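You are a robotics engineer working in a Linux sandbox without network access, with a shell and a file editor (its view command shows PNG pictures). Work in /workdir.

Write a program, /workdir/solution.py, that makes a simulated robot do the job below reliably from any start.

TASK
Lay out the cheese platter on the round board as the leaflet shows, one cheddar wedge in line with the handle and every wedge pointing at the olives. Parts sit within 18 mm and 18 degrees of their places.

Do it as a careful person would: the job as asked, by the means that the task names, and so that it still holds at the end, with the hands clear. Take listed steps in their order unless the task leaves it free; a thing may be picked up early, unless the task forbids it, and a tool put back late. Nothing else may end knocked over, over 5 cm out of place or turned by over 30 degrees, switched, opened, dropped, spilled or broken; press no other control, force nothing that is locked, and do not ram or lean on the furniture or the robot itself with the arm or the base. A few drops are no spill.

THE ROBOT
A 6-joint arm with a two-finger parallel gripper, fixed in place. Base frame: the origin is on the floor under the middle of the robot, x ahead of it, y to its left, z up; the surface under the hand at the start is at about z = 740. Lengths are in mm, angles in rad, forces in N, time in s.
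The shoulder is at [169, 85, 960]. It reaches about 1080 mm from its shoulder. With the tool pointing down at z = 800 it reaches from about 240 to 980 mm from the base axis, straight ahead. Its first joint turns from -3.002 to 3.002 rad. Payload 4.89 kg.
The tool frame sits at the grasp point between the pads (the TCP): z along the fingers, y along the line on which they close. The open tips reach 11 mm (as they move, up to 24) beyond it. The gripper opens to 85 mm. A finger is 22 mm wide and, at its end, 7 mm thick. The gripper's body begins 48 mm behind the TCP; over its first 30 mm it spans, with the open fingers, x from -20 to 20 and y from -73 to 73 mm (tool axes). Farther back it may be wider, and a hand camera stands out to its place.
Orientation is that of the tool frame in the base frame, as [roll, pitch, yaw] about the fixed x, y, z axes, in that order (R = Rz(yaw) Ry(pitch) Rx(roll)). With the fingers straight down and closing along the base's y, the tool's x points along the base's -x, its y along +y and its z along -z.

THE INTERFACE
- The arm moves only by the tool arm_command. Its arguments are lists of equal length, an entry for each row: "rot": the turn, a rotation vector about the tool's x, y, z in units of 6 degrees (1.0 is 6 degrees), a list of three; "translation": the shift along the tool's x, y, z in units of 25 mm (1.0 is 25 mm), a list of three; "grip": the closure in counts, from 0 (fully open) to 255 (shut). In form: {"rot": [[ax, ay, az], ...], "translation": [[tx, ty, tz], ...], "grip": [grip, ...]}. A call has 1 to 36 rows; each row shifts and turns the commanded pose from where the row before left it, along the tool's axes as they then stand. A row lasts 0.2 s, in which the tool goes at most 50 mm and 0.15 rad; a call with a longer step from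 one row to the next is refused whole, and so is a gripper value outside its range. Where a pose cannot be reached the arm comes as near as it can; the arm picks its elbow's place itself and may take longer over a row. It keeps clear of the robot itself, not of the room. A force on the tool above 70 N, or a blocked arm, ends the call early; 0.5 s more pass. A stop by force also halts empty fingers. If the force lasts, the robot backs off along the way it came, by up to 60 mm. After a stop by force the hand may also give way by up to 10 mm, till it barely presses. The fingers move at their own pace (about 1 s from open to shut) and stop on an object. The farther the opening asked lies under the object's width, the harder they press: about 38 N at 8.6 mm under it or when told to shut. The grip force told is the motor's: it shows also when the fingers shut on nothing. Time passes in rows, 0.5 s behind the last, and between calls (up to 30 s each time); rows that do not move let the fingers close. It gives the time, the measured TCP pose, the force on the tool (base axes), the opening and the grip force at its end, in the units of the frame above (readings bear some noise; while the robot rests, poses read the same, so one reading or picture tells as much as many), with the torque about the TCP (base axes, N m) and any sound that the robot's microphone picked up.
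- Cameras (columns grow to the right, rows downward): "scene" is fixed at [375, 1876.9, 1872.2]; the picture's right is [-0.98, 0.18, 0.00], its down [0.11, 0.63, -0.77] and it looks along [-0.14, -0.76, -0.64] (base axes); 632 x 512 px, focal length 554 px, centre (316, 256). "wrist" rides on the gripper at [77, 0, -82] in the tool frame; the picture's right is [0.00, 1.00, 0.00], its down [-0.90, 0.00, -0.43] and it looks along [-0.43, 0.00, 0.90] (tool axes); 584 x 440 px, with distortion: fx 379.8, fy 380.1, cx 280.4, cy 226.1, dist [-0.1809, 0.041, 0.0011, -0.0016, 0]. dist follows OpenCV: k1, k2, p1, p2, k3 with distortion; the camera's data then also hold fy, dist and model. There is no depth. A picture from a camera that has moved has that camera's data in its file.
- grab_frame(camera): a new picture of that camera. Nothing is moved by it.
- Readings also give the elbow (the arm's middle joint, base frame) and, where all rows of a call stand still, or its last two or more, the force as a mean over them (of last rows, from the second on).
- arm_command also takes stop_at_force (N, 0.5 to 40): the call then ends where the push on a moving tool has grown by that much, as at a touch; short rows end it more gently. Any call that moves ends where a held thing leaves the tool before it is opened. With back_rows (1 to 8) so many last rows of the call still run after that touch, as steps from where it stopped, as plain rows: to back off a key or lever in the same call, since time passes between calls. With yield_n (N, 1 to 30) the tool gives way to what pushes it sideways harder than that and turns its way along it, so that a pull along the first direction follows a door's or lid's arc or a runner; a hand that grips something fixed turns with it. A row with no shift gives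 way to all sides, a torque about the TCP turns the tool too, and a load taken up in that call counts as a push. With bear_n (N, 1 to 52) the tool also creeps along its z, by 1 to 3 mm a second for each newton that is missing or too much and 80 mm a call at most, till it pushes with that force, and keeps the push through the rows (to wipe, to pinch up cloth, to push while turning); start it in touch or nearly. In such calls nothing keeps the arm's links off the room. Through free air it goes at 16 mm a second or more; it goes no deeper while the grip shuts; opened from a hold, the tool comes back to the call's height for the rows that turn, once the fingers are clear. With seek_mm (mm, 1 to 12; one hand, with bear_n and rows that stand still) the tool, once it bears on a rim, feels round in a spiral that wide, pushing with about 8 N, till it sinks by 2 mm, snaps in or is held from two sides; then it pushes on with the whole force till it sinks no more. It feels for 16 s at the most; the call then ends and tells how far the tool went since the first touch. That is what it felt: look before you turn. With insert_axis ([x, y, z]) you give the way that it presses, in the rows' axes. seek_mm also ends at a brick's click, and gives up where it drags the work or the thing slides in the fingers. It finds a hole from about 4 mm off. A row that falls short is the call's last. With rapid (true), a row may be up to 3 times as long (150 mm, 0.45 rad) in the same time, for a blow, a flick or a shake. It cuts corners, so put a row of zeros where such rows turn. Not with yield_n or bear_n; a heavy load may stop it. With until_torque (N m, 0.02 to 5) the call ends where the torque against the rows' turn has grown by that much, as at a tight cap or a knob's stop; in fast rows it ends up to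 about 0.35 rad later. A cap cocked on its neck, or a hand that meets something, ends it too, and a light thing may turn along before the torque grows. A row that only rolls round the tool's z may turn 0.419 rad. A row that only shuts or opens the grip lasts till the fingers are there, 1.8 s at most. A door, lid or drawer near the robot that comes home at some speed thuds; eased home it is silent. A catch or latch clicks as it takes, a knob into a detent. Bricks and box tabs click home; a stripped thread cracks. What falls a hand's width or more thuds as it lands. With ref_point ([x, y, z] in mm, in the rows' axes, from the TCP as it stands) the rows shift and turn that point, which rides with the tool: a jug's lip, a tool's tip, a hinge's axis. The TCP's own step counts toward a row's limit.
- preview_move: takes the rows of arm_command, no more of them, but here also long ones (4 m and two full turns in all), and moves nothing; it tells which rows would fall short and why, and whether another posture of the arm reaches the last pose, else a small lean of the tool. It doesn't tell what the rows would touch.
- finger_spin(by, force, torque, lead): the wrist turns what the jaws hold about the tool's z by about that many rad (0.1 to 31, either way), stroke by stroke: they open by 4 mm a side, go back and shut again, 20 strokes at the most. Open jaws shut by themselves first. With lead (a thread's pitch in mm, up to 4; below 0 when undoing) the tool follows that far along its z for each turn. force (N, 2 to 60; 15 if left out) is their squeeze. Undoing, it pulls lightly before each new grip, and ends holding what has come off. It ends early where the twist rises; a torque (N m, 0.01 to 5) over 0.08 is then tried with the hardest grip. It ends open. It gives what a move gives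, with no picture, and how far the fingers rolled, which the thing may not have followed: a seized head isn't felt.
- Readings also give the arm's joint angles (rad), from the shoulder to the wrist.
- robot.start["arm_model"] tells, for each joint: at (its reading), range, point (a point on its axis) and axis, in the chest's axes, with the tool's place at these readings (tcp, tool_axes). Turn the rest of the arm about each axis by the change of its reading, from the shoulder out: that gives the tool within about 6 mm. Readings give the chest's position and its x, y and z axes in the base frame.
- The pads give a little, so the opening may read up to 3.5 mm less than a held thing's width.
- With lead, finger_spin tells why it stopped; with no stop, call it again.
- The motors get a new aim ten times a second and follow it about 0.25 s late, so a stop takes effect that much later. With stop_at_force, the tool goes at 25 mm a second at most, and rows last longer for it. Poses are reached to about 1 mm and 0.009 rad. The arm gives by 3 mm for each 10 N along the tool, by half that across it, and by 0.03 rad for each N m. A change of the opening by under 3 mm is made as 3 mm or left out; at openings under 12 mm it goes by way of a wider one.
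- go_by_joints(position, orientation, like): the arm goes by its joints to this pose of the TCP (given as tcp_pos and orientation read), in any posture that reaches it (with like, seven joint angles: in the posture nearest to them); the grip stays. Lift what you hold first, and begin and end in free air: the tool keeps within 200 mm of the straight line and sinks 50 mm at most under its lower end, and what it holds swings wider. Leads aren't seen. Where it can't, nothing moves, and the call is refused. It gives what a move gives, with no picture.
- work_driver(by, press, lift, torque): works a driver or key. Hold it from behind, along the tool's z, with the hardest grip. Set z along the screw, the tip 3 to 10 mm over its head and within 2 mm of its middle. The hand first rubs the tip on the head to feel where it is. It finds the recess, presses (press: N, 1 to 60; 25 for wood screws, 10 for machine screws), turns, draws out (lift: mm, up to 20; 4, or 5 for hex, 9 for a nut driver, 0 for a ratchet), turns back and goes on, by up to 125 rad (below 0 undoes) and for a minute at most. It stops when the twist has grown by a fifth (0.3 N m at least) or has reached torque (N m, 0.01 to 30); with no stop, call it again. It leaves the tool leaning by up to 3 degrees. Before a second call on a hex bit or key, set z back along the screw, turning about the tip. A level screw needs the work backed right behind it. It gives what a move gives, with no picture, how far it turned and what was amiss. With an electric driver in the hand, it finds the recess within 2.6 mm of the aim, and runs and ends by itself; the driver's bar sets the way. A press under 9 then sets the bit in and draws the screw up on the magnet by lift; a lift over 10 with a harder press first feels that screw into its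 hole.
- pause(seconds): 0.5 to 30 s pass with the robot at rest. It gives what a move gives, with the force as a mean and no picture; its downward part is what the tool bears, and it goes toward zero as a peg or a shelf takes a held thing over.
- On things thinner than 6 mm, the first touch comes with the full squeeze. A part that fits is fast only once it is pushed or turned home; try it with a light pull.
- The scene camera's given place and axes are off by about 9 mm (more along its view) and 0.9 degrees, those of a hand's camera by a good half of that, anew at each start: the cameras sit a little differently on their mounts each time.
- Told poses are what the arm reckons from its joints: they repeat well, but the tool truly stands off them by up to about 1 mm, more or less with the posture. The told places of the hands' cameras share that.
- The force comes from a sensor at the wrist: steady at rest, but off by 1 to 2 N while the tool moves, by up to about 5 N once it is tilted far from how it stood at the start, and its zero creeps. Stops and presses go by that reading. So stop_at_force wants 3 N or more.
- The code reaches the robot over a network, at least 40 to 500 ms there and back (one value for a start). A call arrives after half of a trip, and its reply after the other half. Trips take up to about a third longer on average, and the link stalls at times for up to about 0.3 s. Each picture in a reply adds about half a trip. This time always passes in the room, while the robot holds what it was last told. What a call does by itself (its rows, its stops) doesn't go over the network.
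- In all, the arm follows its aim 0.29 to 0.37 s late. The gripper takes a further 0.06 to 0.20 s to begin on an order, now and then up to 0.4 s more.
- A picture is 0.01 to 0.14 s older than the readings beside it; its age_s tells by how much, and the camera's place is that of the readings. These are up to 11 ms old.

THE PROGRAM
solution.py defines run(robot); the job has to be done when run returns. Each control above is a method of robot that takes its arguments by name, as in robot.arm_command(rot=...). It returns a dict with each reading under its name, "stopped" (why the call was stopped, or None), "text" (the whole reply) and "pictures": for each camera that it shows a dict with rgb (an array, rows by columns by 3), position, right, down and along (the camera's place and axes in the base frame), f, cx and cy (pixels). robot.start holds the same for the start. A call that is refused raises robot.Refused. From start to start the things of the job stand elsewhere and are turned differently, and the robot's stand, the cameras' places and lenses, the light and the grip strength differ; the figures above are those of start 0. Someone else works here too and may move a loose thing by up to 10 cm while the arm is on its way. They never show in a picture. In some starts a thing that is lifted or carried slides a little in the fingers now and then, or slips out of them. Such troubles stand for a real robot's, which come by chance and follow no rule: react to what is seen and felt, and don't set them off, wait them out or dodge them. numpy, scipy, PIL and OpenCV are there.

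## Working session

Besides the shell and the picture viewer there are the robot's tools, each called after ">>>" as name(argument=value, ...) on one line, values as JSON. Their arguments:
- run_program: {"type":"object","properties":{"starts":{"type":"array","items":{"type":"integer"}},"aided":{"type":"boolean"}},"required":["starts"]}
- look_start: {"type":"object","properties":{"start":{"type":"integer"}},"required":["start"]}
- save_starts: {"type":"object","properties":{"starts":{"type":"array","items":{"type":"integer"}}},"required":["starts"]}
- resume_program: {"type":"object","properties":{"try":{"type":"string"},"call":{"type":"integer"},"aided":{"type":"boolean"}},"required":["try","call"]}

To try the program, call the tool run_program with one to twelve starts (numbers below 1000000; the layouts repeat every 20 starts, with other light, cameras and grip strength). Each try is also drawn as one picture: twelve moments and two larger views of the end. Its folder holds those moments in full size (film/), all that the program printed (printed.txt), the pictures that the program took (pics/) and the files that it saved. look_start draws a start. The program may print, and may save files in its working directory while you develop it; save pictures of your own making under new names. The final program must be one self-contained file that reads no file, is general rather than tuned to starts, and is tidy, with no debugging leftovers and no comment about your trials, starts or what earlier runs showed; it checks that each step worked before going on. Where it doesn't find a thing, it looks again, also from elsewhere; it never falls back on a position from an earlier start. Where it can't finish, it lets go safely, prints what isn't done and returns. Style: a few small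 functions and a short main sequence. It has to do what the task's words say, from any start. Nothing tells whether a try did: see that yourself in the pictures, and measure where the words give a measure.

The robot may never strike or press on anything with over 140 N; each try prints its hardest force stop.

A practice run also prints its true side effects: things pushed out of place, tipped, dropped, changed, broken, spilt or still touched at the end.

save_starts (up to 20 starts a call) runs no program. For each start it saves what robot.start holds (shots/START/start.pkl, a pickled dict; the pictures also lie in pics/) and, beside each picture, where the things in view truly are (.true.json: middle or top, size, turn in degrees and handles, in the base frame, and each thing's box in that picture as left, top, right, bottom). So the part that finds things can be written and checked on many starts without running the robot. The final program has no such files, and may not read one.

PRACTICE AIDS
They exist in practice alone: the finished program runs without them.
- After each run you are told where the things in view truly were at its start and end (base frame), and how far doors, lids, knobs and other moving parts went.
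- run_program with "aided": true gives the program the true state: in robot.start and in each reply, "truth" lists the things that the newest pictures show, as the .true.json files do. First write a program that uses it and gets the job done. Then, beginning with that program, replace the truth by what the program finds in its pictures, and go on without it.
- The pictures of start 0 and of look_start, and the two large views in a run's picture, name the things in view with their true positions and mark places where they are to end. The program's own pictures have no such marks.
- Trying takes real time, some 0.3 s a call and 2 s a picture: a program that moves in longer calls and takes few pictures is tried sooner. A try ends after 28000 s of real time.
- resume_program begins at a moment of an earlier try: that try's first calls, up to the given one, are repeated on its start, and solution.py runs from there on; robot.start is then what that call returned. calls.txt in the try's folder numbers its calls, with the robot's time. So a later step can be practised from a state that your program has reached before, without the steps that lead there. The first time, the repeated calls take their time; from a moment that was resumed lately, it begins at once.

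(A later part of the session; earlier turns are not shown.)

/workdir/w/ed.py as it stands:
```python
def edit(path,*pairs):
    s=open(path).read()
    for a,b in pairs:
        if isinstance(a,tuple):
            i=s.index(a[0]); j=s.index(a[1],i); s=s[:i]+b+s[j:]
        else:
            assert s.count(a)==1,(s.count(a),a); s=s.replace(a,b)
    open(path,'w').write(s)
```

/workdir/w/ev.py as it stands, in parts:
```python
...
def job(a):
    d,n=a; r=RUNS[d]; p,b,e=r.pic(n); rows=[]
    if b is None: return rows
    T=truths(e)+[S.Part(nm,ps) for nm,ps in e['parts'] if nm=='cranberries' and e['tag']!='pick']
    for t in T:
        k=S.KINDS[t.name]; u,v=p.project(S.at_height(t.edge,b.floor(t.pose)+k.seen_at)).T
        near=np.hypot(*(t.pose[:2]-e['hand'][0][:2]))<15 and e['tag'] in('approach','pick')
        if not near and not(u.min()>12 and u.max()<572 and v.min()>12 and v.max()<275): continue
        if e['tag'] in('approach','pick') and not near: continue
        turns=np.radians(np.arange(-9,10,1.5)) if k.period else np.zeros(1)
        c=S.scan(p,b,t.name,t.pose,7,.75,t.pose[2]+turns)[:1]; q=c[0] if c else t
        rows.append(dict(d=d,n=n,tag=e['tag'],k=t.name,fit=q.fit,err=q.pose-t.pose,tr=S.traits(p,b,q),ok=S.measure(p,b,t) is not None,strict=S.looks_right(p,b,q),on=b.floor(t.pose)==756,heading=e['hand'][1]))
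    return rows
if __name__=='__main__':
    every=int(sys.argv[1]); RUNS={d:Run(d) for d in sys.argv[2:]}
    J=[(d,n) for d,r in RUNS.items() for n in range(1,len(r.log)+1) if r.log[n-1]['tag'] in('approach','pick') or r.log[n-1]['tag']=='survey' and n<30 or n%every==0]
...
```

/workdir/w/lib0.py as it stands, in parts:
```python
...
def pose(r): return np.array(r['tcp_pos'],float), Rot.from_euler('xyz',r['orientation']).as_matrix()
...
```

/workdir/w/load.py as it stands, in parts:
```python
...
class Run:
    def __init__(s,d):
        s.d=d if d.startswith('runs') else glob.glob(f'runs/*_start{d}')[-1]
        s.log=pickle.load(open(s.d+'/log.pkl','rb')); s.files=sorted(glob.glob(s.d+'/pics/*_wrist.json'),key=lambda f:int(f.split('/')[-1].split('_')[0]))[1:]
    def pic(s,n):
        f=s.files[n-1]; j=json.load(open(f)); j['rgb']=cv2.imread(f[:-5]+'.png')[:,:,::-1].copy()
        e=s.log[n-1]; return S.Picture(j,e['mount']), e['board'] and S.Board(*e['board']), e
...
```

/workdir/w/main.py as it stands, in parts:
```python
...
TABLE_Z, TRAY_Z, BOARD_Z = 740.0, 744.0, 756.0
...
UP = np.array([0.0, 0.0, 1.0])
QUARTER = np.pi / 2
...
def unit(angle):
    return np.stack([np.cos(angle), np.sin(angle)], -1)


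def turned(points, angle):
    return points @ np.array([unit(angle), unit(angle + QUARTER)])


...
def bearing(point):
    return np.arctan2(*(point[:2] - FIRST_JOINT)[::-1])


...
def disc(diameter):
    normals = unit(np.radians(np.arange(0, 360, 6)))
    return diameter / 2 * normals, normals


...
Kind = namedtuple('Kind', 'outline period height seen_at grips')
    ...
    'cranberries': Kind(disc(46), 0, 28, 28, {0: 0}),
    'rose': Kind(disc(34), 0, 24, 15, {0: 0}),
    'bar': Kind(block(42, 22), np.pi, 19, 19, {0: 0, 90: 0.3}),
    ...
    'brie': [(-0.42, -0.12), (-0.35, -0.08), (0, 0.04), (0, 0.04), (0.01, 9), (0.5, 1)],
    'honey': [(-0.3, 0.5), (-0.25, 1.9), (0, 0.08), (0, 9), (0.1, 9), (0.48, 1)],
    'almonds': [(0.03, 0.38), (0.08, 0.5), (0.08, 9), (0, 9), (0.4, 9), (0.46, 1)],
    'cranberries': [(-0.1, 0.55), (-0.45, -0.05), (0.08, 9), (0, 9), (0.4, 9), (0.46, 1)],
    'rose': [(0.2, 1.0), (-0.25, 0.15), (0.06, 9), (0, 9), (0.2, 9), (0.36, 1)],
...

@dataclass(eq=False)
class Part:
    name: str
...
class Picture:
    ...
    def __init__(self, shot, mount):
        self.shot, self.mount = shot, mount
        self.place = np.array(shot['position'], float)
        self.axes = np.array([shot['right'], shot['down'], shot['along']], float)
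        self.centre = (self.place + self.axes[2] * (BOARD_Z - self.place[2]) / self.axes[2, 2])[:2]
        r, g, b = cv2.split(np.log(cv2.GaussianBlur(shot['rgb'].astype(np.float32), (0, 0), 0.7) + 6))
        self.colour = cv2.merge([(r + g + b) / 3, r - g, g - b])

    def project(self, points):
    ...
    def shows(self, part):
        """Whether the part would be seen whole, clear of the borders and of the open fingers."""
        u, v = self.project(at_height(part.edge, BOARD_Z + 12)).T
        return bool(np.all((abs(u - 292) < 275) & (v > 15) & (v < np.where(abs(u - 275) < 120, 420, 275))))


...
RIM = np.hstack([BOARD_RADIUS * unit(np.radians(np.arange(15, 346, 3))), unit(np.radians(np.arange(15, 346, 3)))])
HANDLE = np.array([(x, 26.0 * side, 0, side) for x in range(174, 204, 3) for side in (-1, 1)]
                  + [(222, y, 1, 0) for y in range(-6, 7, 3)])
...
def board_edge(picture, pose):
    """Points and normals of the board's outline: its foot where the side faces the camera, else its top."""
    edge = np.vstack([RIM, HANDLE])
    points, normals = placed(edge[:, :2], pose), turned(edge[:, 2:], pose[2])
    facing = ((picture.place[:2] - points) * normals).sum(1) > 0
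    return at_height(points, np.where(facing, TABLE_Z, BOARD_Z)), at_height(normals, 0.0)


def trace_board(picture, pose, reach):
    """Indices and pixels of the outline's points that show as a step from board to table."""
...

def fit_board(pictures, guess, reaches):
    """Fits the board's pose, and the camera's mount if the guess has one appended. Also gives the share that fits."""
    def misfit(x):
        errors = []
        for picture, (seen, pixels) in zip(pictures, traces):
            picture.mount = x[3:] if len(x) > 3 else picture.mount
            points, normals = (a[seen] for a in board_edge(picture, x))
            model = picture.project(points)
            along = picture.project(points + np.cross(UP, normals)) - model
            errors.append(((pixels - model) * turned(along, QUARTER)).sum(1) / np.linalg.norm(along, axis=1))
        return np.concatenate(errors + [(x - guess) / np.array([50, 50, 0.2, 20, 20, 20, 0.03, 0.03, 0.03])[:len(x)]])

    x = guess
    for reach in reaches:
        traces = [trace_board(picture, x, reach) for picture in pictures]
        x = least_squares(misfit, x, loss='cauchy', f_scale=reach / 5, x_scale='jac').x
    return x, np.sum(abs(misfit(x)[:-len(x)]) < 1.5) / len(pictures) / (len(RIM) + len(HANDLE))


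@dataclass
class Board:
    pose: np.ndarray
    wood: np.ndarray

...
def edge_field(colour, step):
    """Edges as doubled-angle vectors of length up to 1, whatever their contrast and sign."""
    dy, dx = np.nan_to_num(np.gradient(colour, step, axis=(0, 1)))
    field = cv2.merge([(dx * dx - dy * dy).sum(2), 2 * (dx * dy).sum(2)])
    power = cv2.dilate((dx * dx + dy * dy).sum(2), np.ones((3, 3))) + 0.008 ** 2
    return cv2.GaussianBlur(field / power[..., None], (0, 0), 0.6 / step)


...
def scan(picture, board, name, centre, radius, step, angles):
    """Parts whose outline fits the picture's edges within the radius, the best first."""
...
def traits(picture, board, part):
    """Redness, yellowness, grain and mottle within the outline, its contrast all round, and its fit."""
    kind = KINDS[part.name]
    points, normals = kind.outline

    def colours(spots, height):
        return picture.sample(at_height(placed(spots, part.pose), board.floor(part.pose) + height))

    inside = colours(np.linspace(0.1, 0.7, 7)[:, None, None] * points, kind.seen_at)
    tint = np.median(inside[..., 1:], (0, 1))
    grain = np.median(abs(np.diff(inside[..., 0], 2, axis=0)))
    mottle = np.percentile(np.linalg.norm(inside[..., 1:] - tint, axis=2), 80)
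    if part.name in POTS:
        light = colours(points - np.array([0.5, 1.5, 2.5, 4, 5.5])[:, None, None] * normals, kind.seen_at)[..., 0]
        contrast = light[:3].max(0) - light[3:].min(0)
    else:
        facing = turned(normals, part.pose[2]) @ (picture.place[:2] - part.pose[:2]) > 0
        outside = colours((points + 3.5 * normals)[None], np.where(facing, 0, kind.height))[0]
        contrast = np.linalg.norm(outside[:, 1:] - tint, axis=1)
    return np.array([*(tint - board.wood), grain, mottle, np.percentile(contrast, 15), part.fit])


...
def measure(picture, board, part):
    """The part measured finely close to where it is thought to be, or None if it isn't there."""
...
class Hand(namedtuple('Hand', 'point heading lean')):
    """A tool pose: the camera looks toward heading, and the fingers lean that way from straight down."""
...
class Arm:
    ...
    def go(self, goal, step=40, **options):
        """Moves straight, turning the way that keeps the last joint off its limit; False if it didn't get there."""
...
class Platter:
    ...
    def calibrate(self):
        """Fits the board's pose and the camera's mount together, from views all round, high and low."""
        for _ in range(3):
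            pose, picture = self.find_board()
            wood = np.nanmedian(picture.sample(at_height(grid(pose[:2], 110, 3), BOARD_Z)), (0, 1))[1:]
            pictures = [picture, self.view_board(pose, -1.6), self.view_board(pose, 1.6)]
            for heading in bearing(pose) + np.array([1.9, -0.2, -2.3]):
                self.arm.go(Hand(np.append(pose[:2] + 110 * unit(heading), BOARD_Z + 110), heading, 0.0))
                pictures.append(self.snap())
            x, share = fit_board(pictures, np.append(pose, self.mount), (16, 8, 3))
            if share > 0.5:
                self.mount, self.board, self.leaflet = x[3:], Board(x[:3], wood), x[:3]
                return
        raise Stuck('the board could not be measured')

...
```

View /workdir/w/a.png

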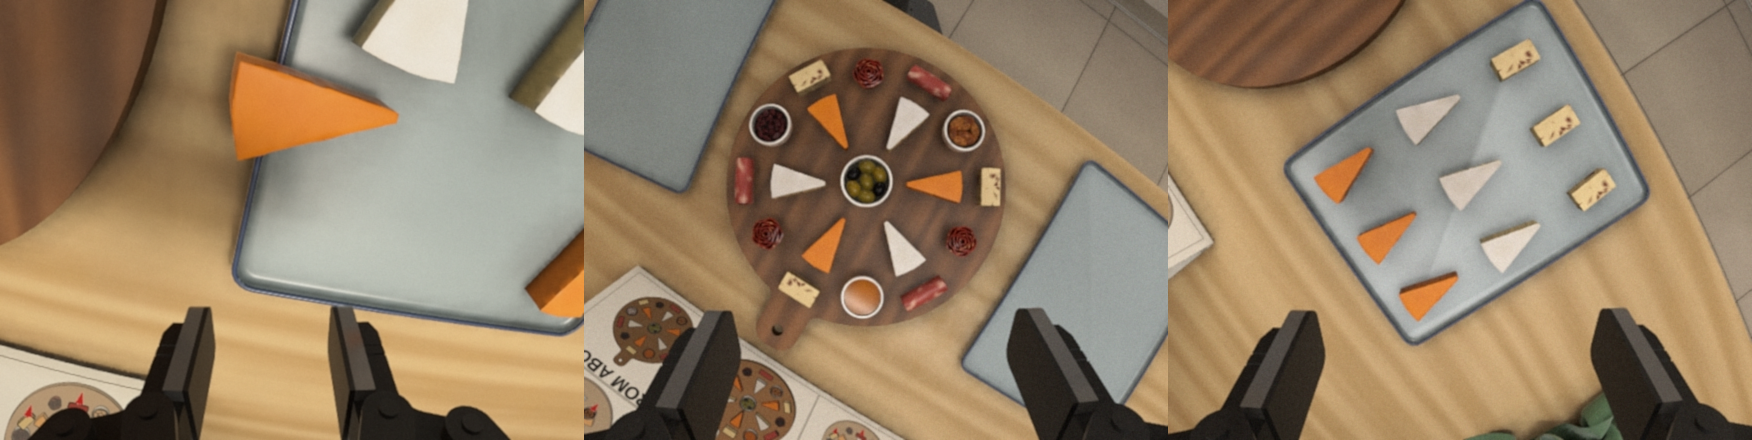

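```bash
cd /workdir; sed -i "s/glob.glob(f'runs\/\*_start{d}')\[-1\]/sorted(glob.glob(f'runs\/*_start{d}'))[-1]/" w/load.py; ls runs | tail -4; head -5 runs/015_start28/log.txt | cut -c1-150; export OMP_NUM_THREADS=1 OPENBLAS_NUM_THREADS=1; python3 - <<'E'
import sys; sys.path.insert(0,'w')
from load import *
r=Run('28')
for n in (9,10,11):
  p,b,e=r.pic(n); print(n,e['tag'])
  for q in S.scan(p,b,'almonds',np.array([489,-67.]),20,2.,np.zeros(1))[:2]:
    m=S.measure(p,b,q); print(q,p.shows(q),S.traits(p,b,q),m,m and S.traits(p,b,m))
E
python3 w/ev.py 3 23 28
```

```text
013_start9
014_start23
015_start23
015_start28
   9.9 #3 found [459.8 247.5   0. ]
  31.1 #8 calibrated [462.6 249.4  -0.3] [-5.4 -4.1  1.7 -0.7  0.6  0.3] [32.5 29.2]
  37.5 #9 survey [464.  579.4] oli0 che3 bri3 hon0 alm0 cra0 ros0 bar3 ham0
  45.4 #10 survey [461.1 -80.6] oli1 che3 bri3 hon1 alm1 cra1 ros3 bar3 ham3
  50.8 #11 approach olives [562.8 -57.3   0. ] d [0. 0. 0.] fit 0.48 cost 0.01 w 54.58504477435539 lean 0 391
9 survey
10 survey
Part(name='almonds', pose=array([491., -67.,   0.]), fit=np.float32(0.45493045)) True [0.206 0.293 0.176 0.155 1.213 0.455] Part(name='almonds', pose=array([490.25, -67.75,   0.  ]), fit=np.float32(0.6491554)) [0.211 0.287 0.142 0.157 1.198 0.649]
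11 approach
Part(name='almonds', pose=array([489., -67.,   0.]), fit=np.float32(0.45528054)) False [0.21  0.324 0.295 0.162 1.576 0.455] Part(name='almonds', pose=array([489.75, -67.75,   0.  ]), fit=np.float32(0.5496987)) [0.207 0.318 0.244 0.175 1.332 0.55 ]
olives  surv n 15 ok1.00 str1.00 fit [0.6  0.61 0.62] err [1.7 2.1] 0.0 -0.13..-0.09 0.57..0.68 0.20..0.22 0.29..0.40 0.99..1.11 0.60..0.64
olives  appr n  2 ok1.00 str1.00 fit [0.48 0.48 0.49] err [2.2 2.7] 0.0 -0.12..-0.09 0.61..0.69 0.41..0.46 0.58..0.64 1.07..1.15 0.48..0.50
cheddar surv n 36 ok1.00 str1.00 fit [0.59 0.64 0.67] err [1.7 3.1] 2.0 0.08..0.24 0.23..0.76 0.00..0.01 0.02..0.06 0.29..0.89 0.59..0.73
cheddar appr n  6 ok1.00 str1.00 fit [0.56 0.56 0.59] err [1.7 2.7] 2.0 0.08..0.27 0.23..0.70 0.01..0.02 0.05..0.13 0.58..1.09 0.56..0.61
brie    surv n 33 ok1.00 str1.00 fit [0.54 0.54 0.58] err [1.5 3.1] 2.0 -0.28..-0.25 -0.25..-0.21 0.00..0.01 0.01..0.01 0.03..0.30 0.54..0.67
brie    appr n  6 ok1.00 str0.33 fit [0.45 0.46 0.49] err [1.9 3.2] 2.0 -0.25..-0.22 -0.22..-0.19 0.01..0.01 0.01..0.02 0.06..0.10 0.45..0.52
honey   surv n  9 ok1.00 str1.00 fit [0.61 0.62 0.64] err [2.1 2.4] 0.0 0.22..0.28 0.57..0.99 0.02..0.03 0.11..0.20 0.53..0.96 0.61..0.69
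honey   appr n  2 ok1.00 str1.00 fit [0.53 0.53 0.54] err [2.2 2.7] 0.0 0.29..0.29 1.26..1.33 0.04..0.07 0.22..0.33 0.98..1.05 0.53..0.55
almonds surv n 16 ok0.88 str0.88 fit [0.61 0.61 0.63] err [1.5 1.7] 0.0 0.19..0.24 0.27..0.32 0.08..0.15 0.11..0.17 0.55..1.23 0.61..0.66
almonds appr n  2 ok1.00 str1.00 fit [0.53 0.53 0.54] err [1.7 2.4] 0.0 0.21..0.25 0.30..0.33 0.18..0.22 0.18..0.19 1.15..1.20 0.53..0.54
cranber surv n  9 ok1.00 str1.00 fit [0.59 0.59 0.6 ] err [0.8 2.2] 0.0 0.25..0.37 -0.26..-0.23 0.14..0.29 0.09..0.15 0.88..1.23 0.59..0.63
cranber appr n  2 ok1.00 str1.00 fit [0.53 0.53 0.54] err [0.8 0.8] 0.0 0.31..0.36 -0.25..-0.23 0.68..0.69 0.18..0.19 1.14..1.15 0.53..0.54
rose    surv n 32 ok1.00 str0.97 fit [0.44 0.44 0.51] err [2.1 6.4] 0.0 0.39..0.64 -0.11..-0.00 0.08..0.24 0.15..0.41 0.20..0.98 0.44..0.61
rose    appr n  4 ok1.00 str1.00 fit [0.42 0.42 0.43] err [3.5 3.8] 0.0 0.62..0.70 -0.08..-0.05 1.00..1.19 0.39..0.46 0.91..1.03 0.42..0.43
bar     surv n 25 ok1.00 str1.00 fit [0.57 0.58 0.64] err [1.5 3.1] 2.0 -0.23..-0.17 -0.03..0.03 0.01..0.02 0.02..0.03 0.13..0.32 0.57..0.66
bar     appr n  4 ok1.00 str1.00 fit [0.52 0.52 0.54] err [2.4 3.2] 2.0 -0.16..-0.14 0.04..0.06 0.01..0.02 0.02..0.03 0.29..0.33 0.52..0.55
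ham     surv n 10 ok1.00 str1.00 fit [0.55 0.55 0.58] err [2.1 4. ] 1.0 0.31..0.48 -0.16..-0.13 0.02..0.03 0.07..0.16 0.32..0.81 0.55..0.59
ham     appr n  4 ok1.00 str1.00 fit [0.4  0.4  0.43] err [1.3 2.4] 2.0 0.40..0.44 -0.17..-0.14 0.03..0.05 0.19..0.26 0.75..0.76 0.40..0.45
```

```bash
cd /workdir; python3 - <<'E'
import sys; sys.path.insert(0,'w')
from ed import edit
edit('w/main.py',
("np.gradient(colour, step, axis=(0, 1))","np.gradient(cv2.GaussianBlur(colour, (0, 0), 0.7 / step), step, axis=(0, 1))"),
("    grain = np.median(abs(np.diff(inside[..., 0], 2, axis=0)))\n","    distance = np.linalg.norm(picture.place - np.append(part.pose[:2], BOARD_Z))\n    grain = np.median(abs(np.diff(inside[..., 0], 2, axis=0))) * distance / 300\n"),
("(0, 0.08), (0, 9), (0.1, 9)","(0, 0.07), (0, 9), (0.1, 9)"),
("(0.08, 0.5), (0.08, 9)","(0.08, 0.5), (0.07, 9)"),
("(-0.45, -0.05), (0.08, 9)","(-0.45, -0.05), (0.07, 9)"),
(("def fit_board","@dataclass\nclass Board"),'''def fit_board(pictures, guess, reaches):
    """Fits the board's pose, and the camera's mount if the guess has one appended. Also gives the share that fits."""
    scale = np.array([30, 30, 0.1, 12, 12, 12, 0.015, 0.015, 0.015])[:len(guess)]

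    def misfit(change):
        x, errors = guess + scale * change, []
        for picture, (seen, pixels) in zip(pictures, traces):
            picture.mount = x[3:] if len(x) > 3 else picture.mount
            points, normals = (a[seen] for a in board_edge(picture, x))
            model = picture.project(points)
            along = picture.project(points + np.cross(UP, normals)) - model
            errors.append(((pixels - model) * turned(along, QUARTER)).sum(1) / np.linalg.norm(along, axis=1))
        return np.concatenate(errors + [change])

    change = np.zeros(len(guess))
    for reach in reaches:
        traces = [trace_board(picture, guess + scale * change, reach) for picture in pictures]
        change = least_squares(misfit, change, loss='cauchy', f_scale=reach / 5).x
    share = np.sum(abs(misfit(change)[:-len(guess)]) < 1.5) / len(pictures) / (len(RIM) + len(HANDLE))
    return guess + scale * change, share


'''),
("""            for heading in bearing(pose) + np.array([1.9, -0.2, -2.3]):
                self.arm.go(Hand(np.append(pose[:2] + 110 * unit(heading), BOARD_Z + 110), heading, 0.0))
""","""            for ahead, aside, turn in ((100, 0, 2.0), (40, 130, 0.0), (100, 0, 0.0), (40, -130, 0.0), (100, 0, -2.2)):
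                heading = bearing(pose) + turn
                spot = pose[:2] + turned(np.array([ahead, aside]), heading)
                self.arm.go(Hand(np.append(spot, BOARD_Z + 100), heading, 0.0))
"""),
("if share > 0.5:","if share > 0.35:"),
)
edit('w/ev.py',
("    for t in T:\n","""    if e['truth']:
        t=e['truth'][0]; h=np.radians(t['yaw']+90); off=b.pose[:2]-(np.array(t['centre'][:2])-28.5*S.unit(h))
        for q in T:
            if q.name!='cranberries': q.pose[:2]+=off
    for t in T:\n"""),
("    every=int","    import os; exec(os.environ.get('X',''))\n    every=int"),
)
E
export OMP_NUM_THREADS=1 OPENBLAS_NUM_THREADS=1; python3 w/ev.py 3 23 28; for h in 18 21 24; do X="S.KINDS={'rose':S.KINDS['rose']._replace(seen_at=$h),'ham':S.KINDS['ham']._replace(outline=S.block({18:50,21:54,24:56}[$h],21)),**{k:v for k,v in S.KINDS.items() if k not in('rose','ham')}}" python3 w/ev.py 3 23 28 | grep -E '^(rose|ham)' | cut -c1-80; done
```

```text
olives  surv n 15 ok1.00 str1.00 fit [0.64 0.64 0.65] err [0.8 1.1] 0.0 -0.13..-0.09 0.57..0.68 0.27..0.32 0.29..0.40 1.00..1.11 0.64..0.66
olives  appr n  2 ok1.00 str1.00 fit [0.55 0.55 0.55] err [1.6 1.7] 0.0 -0.12..-0.08 0.61..0.69 0.24..0.26 0.57..0.63 1.16..1.17 0.55..0.56
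cheddar surv n 35 ok1.00 str1.00 fit [0.64 0.69 0.71] err [0.8 1.7] 2.0 0.08..0.24 0.23..0.76 0.01..0.02 0.02..0.06 0.28..0.88 0.64..0.76
cheddar appr n  6 ok1.00 str1.00 fit [0.62 0.63 0.67] err [1.3 2.7] 2.0 0.08..0.27 0.23..0.70 0.01..0.01 0.05..0.13 0.58..1.09 0.62..0.68
brie    surv n 31 ok1.00 str1.00 fit [0.6  0.6  0.64] err [0.8 2.4] 2.0 -0.28..-0.25 -0.25..-0.21 0.00..0.01 0.01..0.01 0.03..0.29 0.60..0.73
brie    appr n  6 ok1.00 str1.00 fit [0.58 0.58 0.6 ] err [1.3 2.7] 2.0 -0.25..-0.22 -0.22..-0.19 0.00..0.01 0.01..0.02 0.07..0.10 0.58..0.63
honey   surv n  9 ok1.00 str0.78 fit [0.63 0.63 0.64] err [1.7 4.5] 0.0 0.22..0.28 0.57..1.00 0.02..0.06 0.10..0.20 -0.15..0.98 0.63..0.71
honey   appr n  2 ok1.00 str1.00 fit [0.61 0.61 0.62] err [1.1 1.5] 0.0 0.29..0.29 1.26..1.33 0.02..0.04 0.21..0.35 1.03..1.04 0.61..0.62
almonds surv n 16 ok1.00 str1.00 fit [0.62 0.62 0.65] err [0.8 1.7] 0.0 0.19..0.24 0.27..0.32 0.12..0.21 0.11..0.16 0.60..1.20 0.62..0.68
almonds appr n  2 ok1.00 str1.00 fit [0.59 0.59 0.59] err [0.8 1.7] 0.0 0.21..0.24 0.30..0.33 0.13..0.13 0.18..0.18 1.16..1.21 0.59..0.59
cranber surv n  9 ok1.00 str1.00 fit [0.61 0.61 0.62] err [0.8 2.4] 0.0 0.25..0.37 -0.26..-0.23 0.21..0.38 0.09..0.15 0.88..1.23 0.61..0.65
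cranber appr n  2 ok1.00 str1.00 fit [0.58 0.58 0.59] err [0.8 0.8] 0.0 0.31..0.36 -0.25..-0.23 0.40..0.40 0.18..0.19 1.14..1.15 0.58..0.60
rose    surv n 32 ok0.94 str1.00 fit [0.47 0.47 0.57] err [1.6 5. ] 0.0 0.40..0.64 -0.11..0.00 0.17..0.33 0.15..0.43 0.37..0.99 0.47..0.65
rose    appr n  4 ok1.00 str1.00 fit [0.5  0.5  0.51] err [3.2 3.4] 0.0 0.63..0.68 -0.07..-0.06 0.63..0.68 0.39..0.46 0.92..1.01 0.50..0.51
bar     surv n 25 ok1.00 str1.00 fit [0.62 0.63 0.67] err [1.7 2.7] 2.0 -0.23..-0.17 -0.03..0.03 0.01..0.02 0.02..0.04 0.13..0.32 0.62..0.71
bar     appr n  4 ok1.00 str1.00 fit [0.61 0.61 0.61] err [1.1 1.7] 2.0 -0.16..-0.14 0.04..0.06 0.01..0.01 0.02..0.03 0.29..0.32 0.61..0.62
ham     surv n 10 ok1.00 str1.00 fit [0.57 0.57 0.6 ] err [3.2 3.8] 1.0 0.30..0.48 -0.15..-0.13 0.02..0.04 0.08..0.16 0.31..0.80 0.57..0.62
ham     appr n  4 ok1.00 str1.00 fit [0.48 0.48 0.49] err [1.8 2.1] 2.0 0.41..0.43 -0.16..-0.13 0.02..0.03 0.19..0.24 0.75..0.76 0.48..0.51
rose    surv n 31 ok1.00 str1.00 fit [0.47 0.48 0.55] err [0.8 6. ] 0.0 0.38..0.
rose    appr n  4 ok1.00 str1.00 fit [0.48 0.48 0.49] err [1.5 1.7] 0.0 0.63..0.
ham     surv n 10 ok1.00 str1.00 fit [0.52 0.53 0.56] err [3.1 3.8] 1.0 0.30..0.
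ham     appr n  4 ok1.00 str1.00 fit [0.42 0.42 0.43] err [1.9 2.4] 2.0 0.41..0.
rose    surv n 30 ok0.93 str0.97 fit [0.48 0.48 0.55] err [2.  6.7] 0.0 0.40..0.
rose    appr n  4 ok1.00 str1.00 fit [0.45 0.45 0.46] err [2.  2.4] 0.0 0.62..0.
ham     surv n 10 ok1.00 str1.00 fit [0.57 0.58 0.6 ] err [3.  3.8] 1.0 0.30..0.
ham     appr n  4 ok1.00 str1.00 fit [0.51 0.51 0.52] err [2.1 2.7] 2.0 0.40..0.
rose    surv n 29 ok0.93 str1.00 fit [0.46 0.47 0.53] err [2.2 4.7] 0.0 0.39..0.
rose    appr n  4 ok0.75 str1.00 fit [0.41 0.41 0.43] err [3.8 6.9] 0.0 0.62..0.
ham     surv n 10 ok1.00 str1.00 fit [0.54 0.57 0.62] err [1.5 2.4] 1.0 0.30..0.
ham     appr n  4 ok1.00 str1.00 fit [0.47 0.47 0.5 ] err [1.8 2.1] 2.0 0.40..0.
```

```bash
cd /workdir; python3 - <<'E'
import sys; sys.path.insert(0,'w')
from ed import edit
edit('w/main.py',
("np.gradient(cv2.GaussianBlur(colour, (0, 0), 0.7 / step), step, axis=(0, 1))","np.gradient(colour, step, axis=(0, 1))"),
("        r, g, b = cv2.split(np.log(cv2.GaussianBlur(shot['rgb'].astype(np.float32), (0, 0), 0.7) + 6))\n",
 "        blur = max(0.7, 250 / (self.place[2] - BOARD_Z))\n        r, g, b = cv2.split(np.log(cv2.GaussianBlur(shot['rgb'].astype(np.float32), (0, 0), blur) + 6))\n"),
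("Kind(disc(34), 0, 24, 15,","Kind(disc(34), 0, 24, 18,"),
("    distance = np.linalg.norm(picture.place - np.append(part.pose[:2], BOARD_Z))\n    grain = np.median(abs(np.diff(inside[..., 0], 2, axis=0))) * distance / 300\n","    grain = np.median(abs(np.diff(inside[:6, :, 0], 2, axis=0)))\n"),
)
E
export OMP_NUM_THREADS=1 OPENBLAS_NUM_THREADS=1; python3 w/ev.py 2 23 28
```

```text
olives  surv n  1 ok1.00 str1.00 fit [0.61 0.61 0.61] err [1.1 1.1] 0.0 -0.13..-0.13 0.62..0.62 0.23..0.23 0.32..0.32 1.08..1.08 0.61..0.61
olives  appr n  2 ok1.00 str1.00 fit [0.57 0.57 0.58] err [1.2 1.7] 0.0 -0.12..-0.09 0.56..0.62 0.41..0.43 0.49..0.56 0.96..1.09 0.57..0.58
cheddar surv n  5 ok1.00 str1.00 fit [0.59 0.6  0.67] err [1.1 1.5] 2.0 0.11..0.21 0.41..0.47 0.00..0.01 0.02..0.03 0.48..0.88 0.59..0.73
cheddar appr n  6 ok1.00 str1.00 fit [0.6  0.61 0.66] err [1.3 2.7] 2.0 0.08..0.27 0.23..0.70 0.01..0.01 0.04..0.13 0.55..1.09 0.60..0.68
brie    surv n 11 ok1.00 str1.00 fit [0.6  0.6  0.64] err [0.8 2.4] 2.0 -0.28..-0.25 -0.25..-0.21 0.00..0.01 0.01..0.01 0.03..0.29 0.60..0.68
brie    appr n  6 ok1.00 str1.00 fit [0.54 0.55 0.58] err [1.3 2.7] 2.0 -0.25..-0.22 -0.22..-0.19 0.00..0.01 0.01..0.02 0.07..0.10 0.54..0.61
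honey   surv n  4 ok1.00 str1.00 fit [0.62 0.62 0.66] err [0.4 0.8] 0.0 0.22..0.27 0.57..1.00 0.02..0.02 0.12..0.20 0.54..0.98 0.62..0.70
honey   appr n  2 ok1.00 str1.00 fit [0.62 0.62 0.62] err [1.1 1.5] 0.0 0.29..0.29 1.26..1.33 0.03..0.04 0.22..0.35 0.95..0.97 0.62..0.63
almonds surv n  5 ok1.00 str1.00 fit [0.6  0.61 0.64] err [0.8 0.8] 0.0 0.21..0.24 0.29..0.32 0.07..0.16 0.14..0.16 0.65..1.20 0.60..0.65
almonds appr n  2 ok1.00 str1.00 fit [0.6 0.6 0.6] err [0.8 1.7] 0.0 0.21..0.25 0.30..0.32 0.17..0.18 0.16..0.16 1.06..1.14 0.60..0.61
cranber surv n  1 ok1.00 str1.00 fit [0.63 0.63 0.63] err [0. 0.] 0.0 0.37..0.37 -0.24..-0.24 0.30..0.30 0.12..0.12 1.23..1.23 0.63..0.63
cranber appr n  2 ok1.00 str1.00 fit [0.6  0.61 0.61] err [0.8 0.8] 0.0 0.30..0.36 -0.25..-0.23 0.48..0.49 0.14..0.14 1.09..1.10 0.60..0.61
rose    surv n 10 ok1.00 str1.00 fit [0.48 0.48 0.51] err [0.8 1.1] 0.0 0.43..0.57 -0.11..-0.01 0.09..0.26 0.18..0.42 0.77..0.94 0.48..0.61
rose    appr n  4 ok1.00 str1.00 fit [0.47 0.48 0.49] err [1.1 1.7] 0.0 0.57..0.67 -0.08..-0.06 0.45..0.53 0.29..0.34 0.87..0.99 0.47..0.51
bar     surv n  9 ok1.00 str1.00 fit [0.61 0.62 0.63] err [1.5 2.4] 2.0 -0.23..-0.18 -0.03..0.01 0.01..0.01 0.02..0.04 0.22..0.32 0.61..0.66
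bar     appr n  4 ok1.00 str1.00 fit [0.59 0.6  0.6 ] err [1.1 1.7] 2.0 -0.16..-0.14 0.04..0.06 0.01..0.01 0.02..0.03 0.28..0.30 0.59..0.61
ham     surv n  8 ok1.00 str1.00 fit [0.54 0.54 0.58] err [3.3 3.8] 0.0 0.43..0.48 -0.15..-0.13 0.01..0.03 0.07..0.10 0.78..0.80 0.54..0.59
ham     appr n  4 ok1.00 str1.00 fit [0.5  0.5  0.51] err [1.8 2.1] 2.0 0.39..0.41 -0.16..-0.14 0.03..0.03 0.17..0.21 0.73..0.75 0.50..0.52
```

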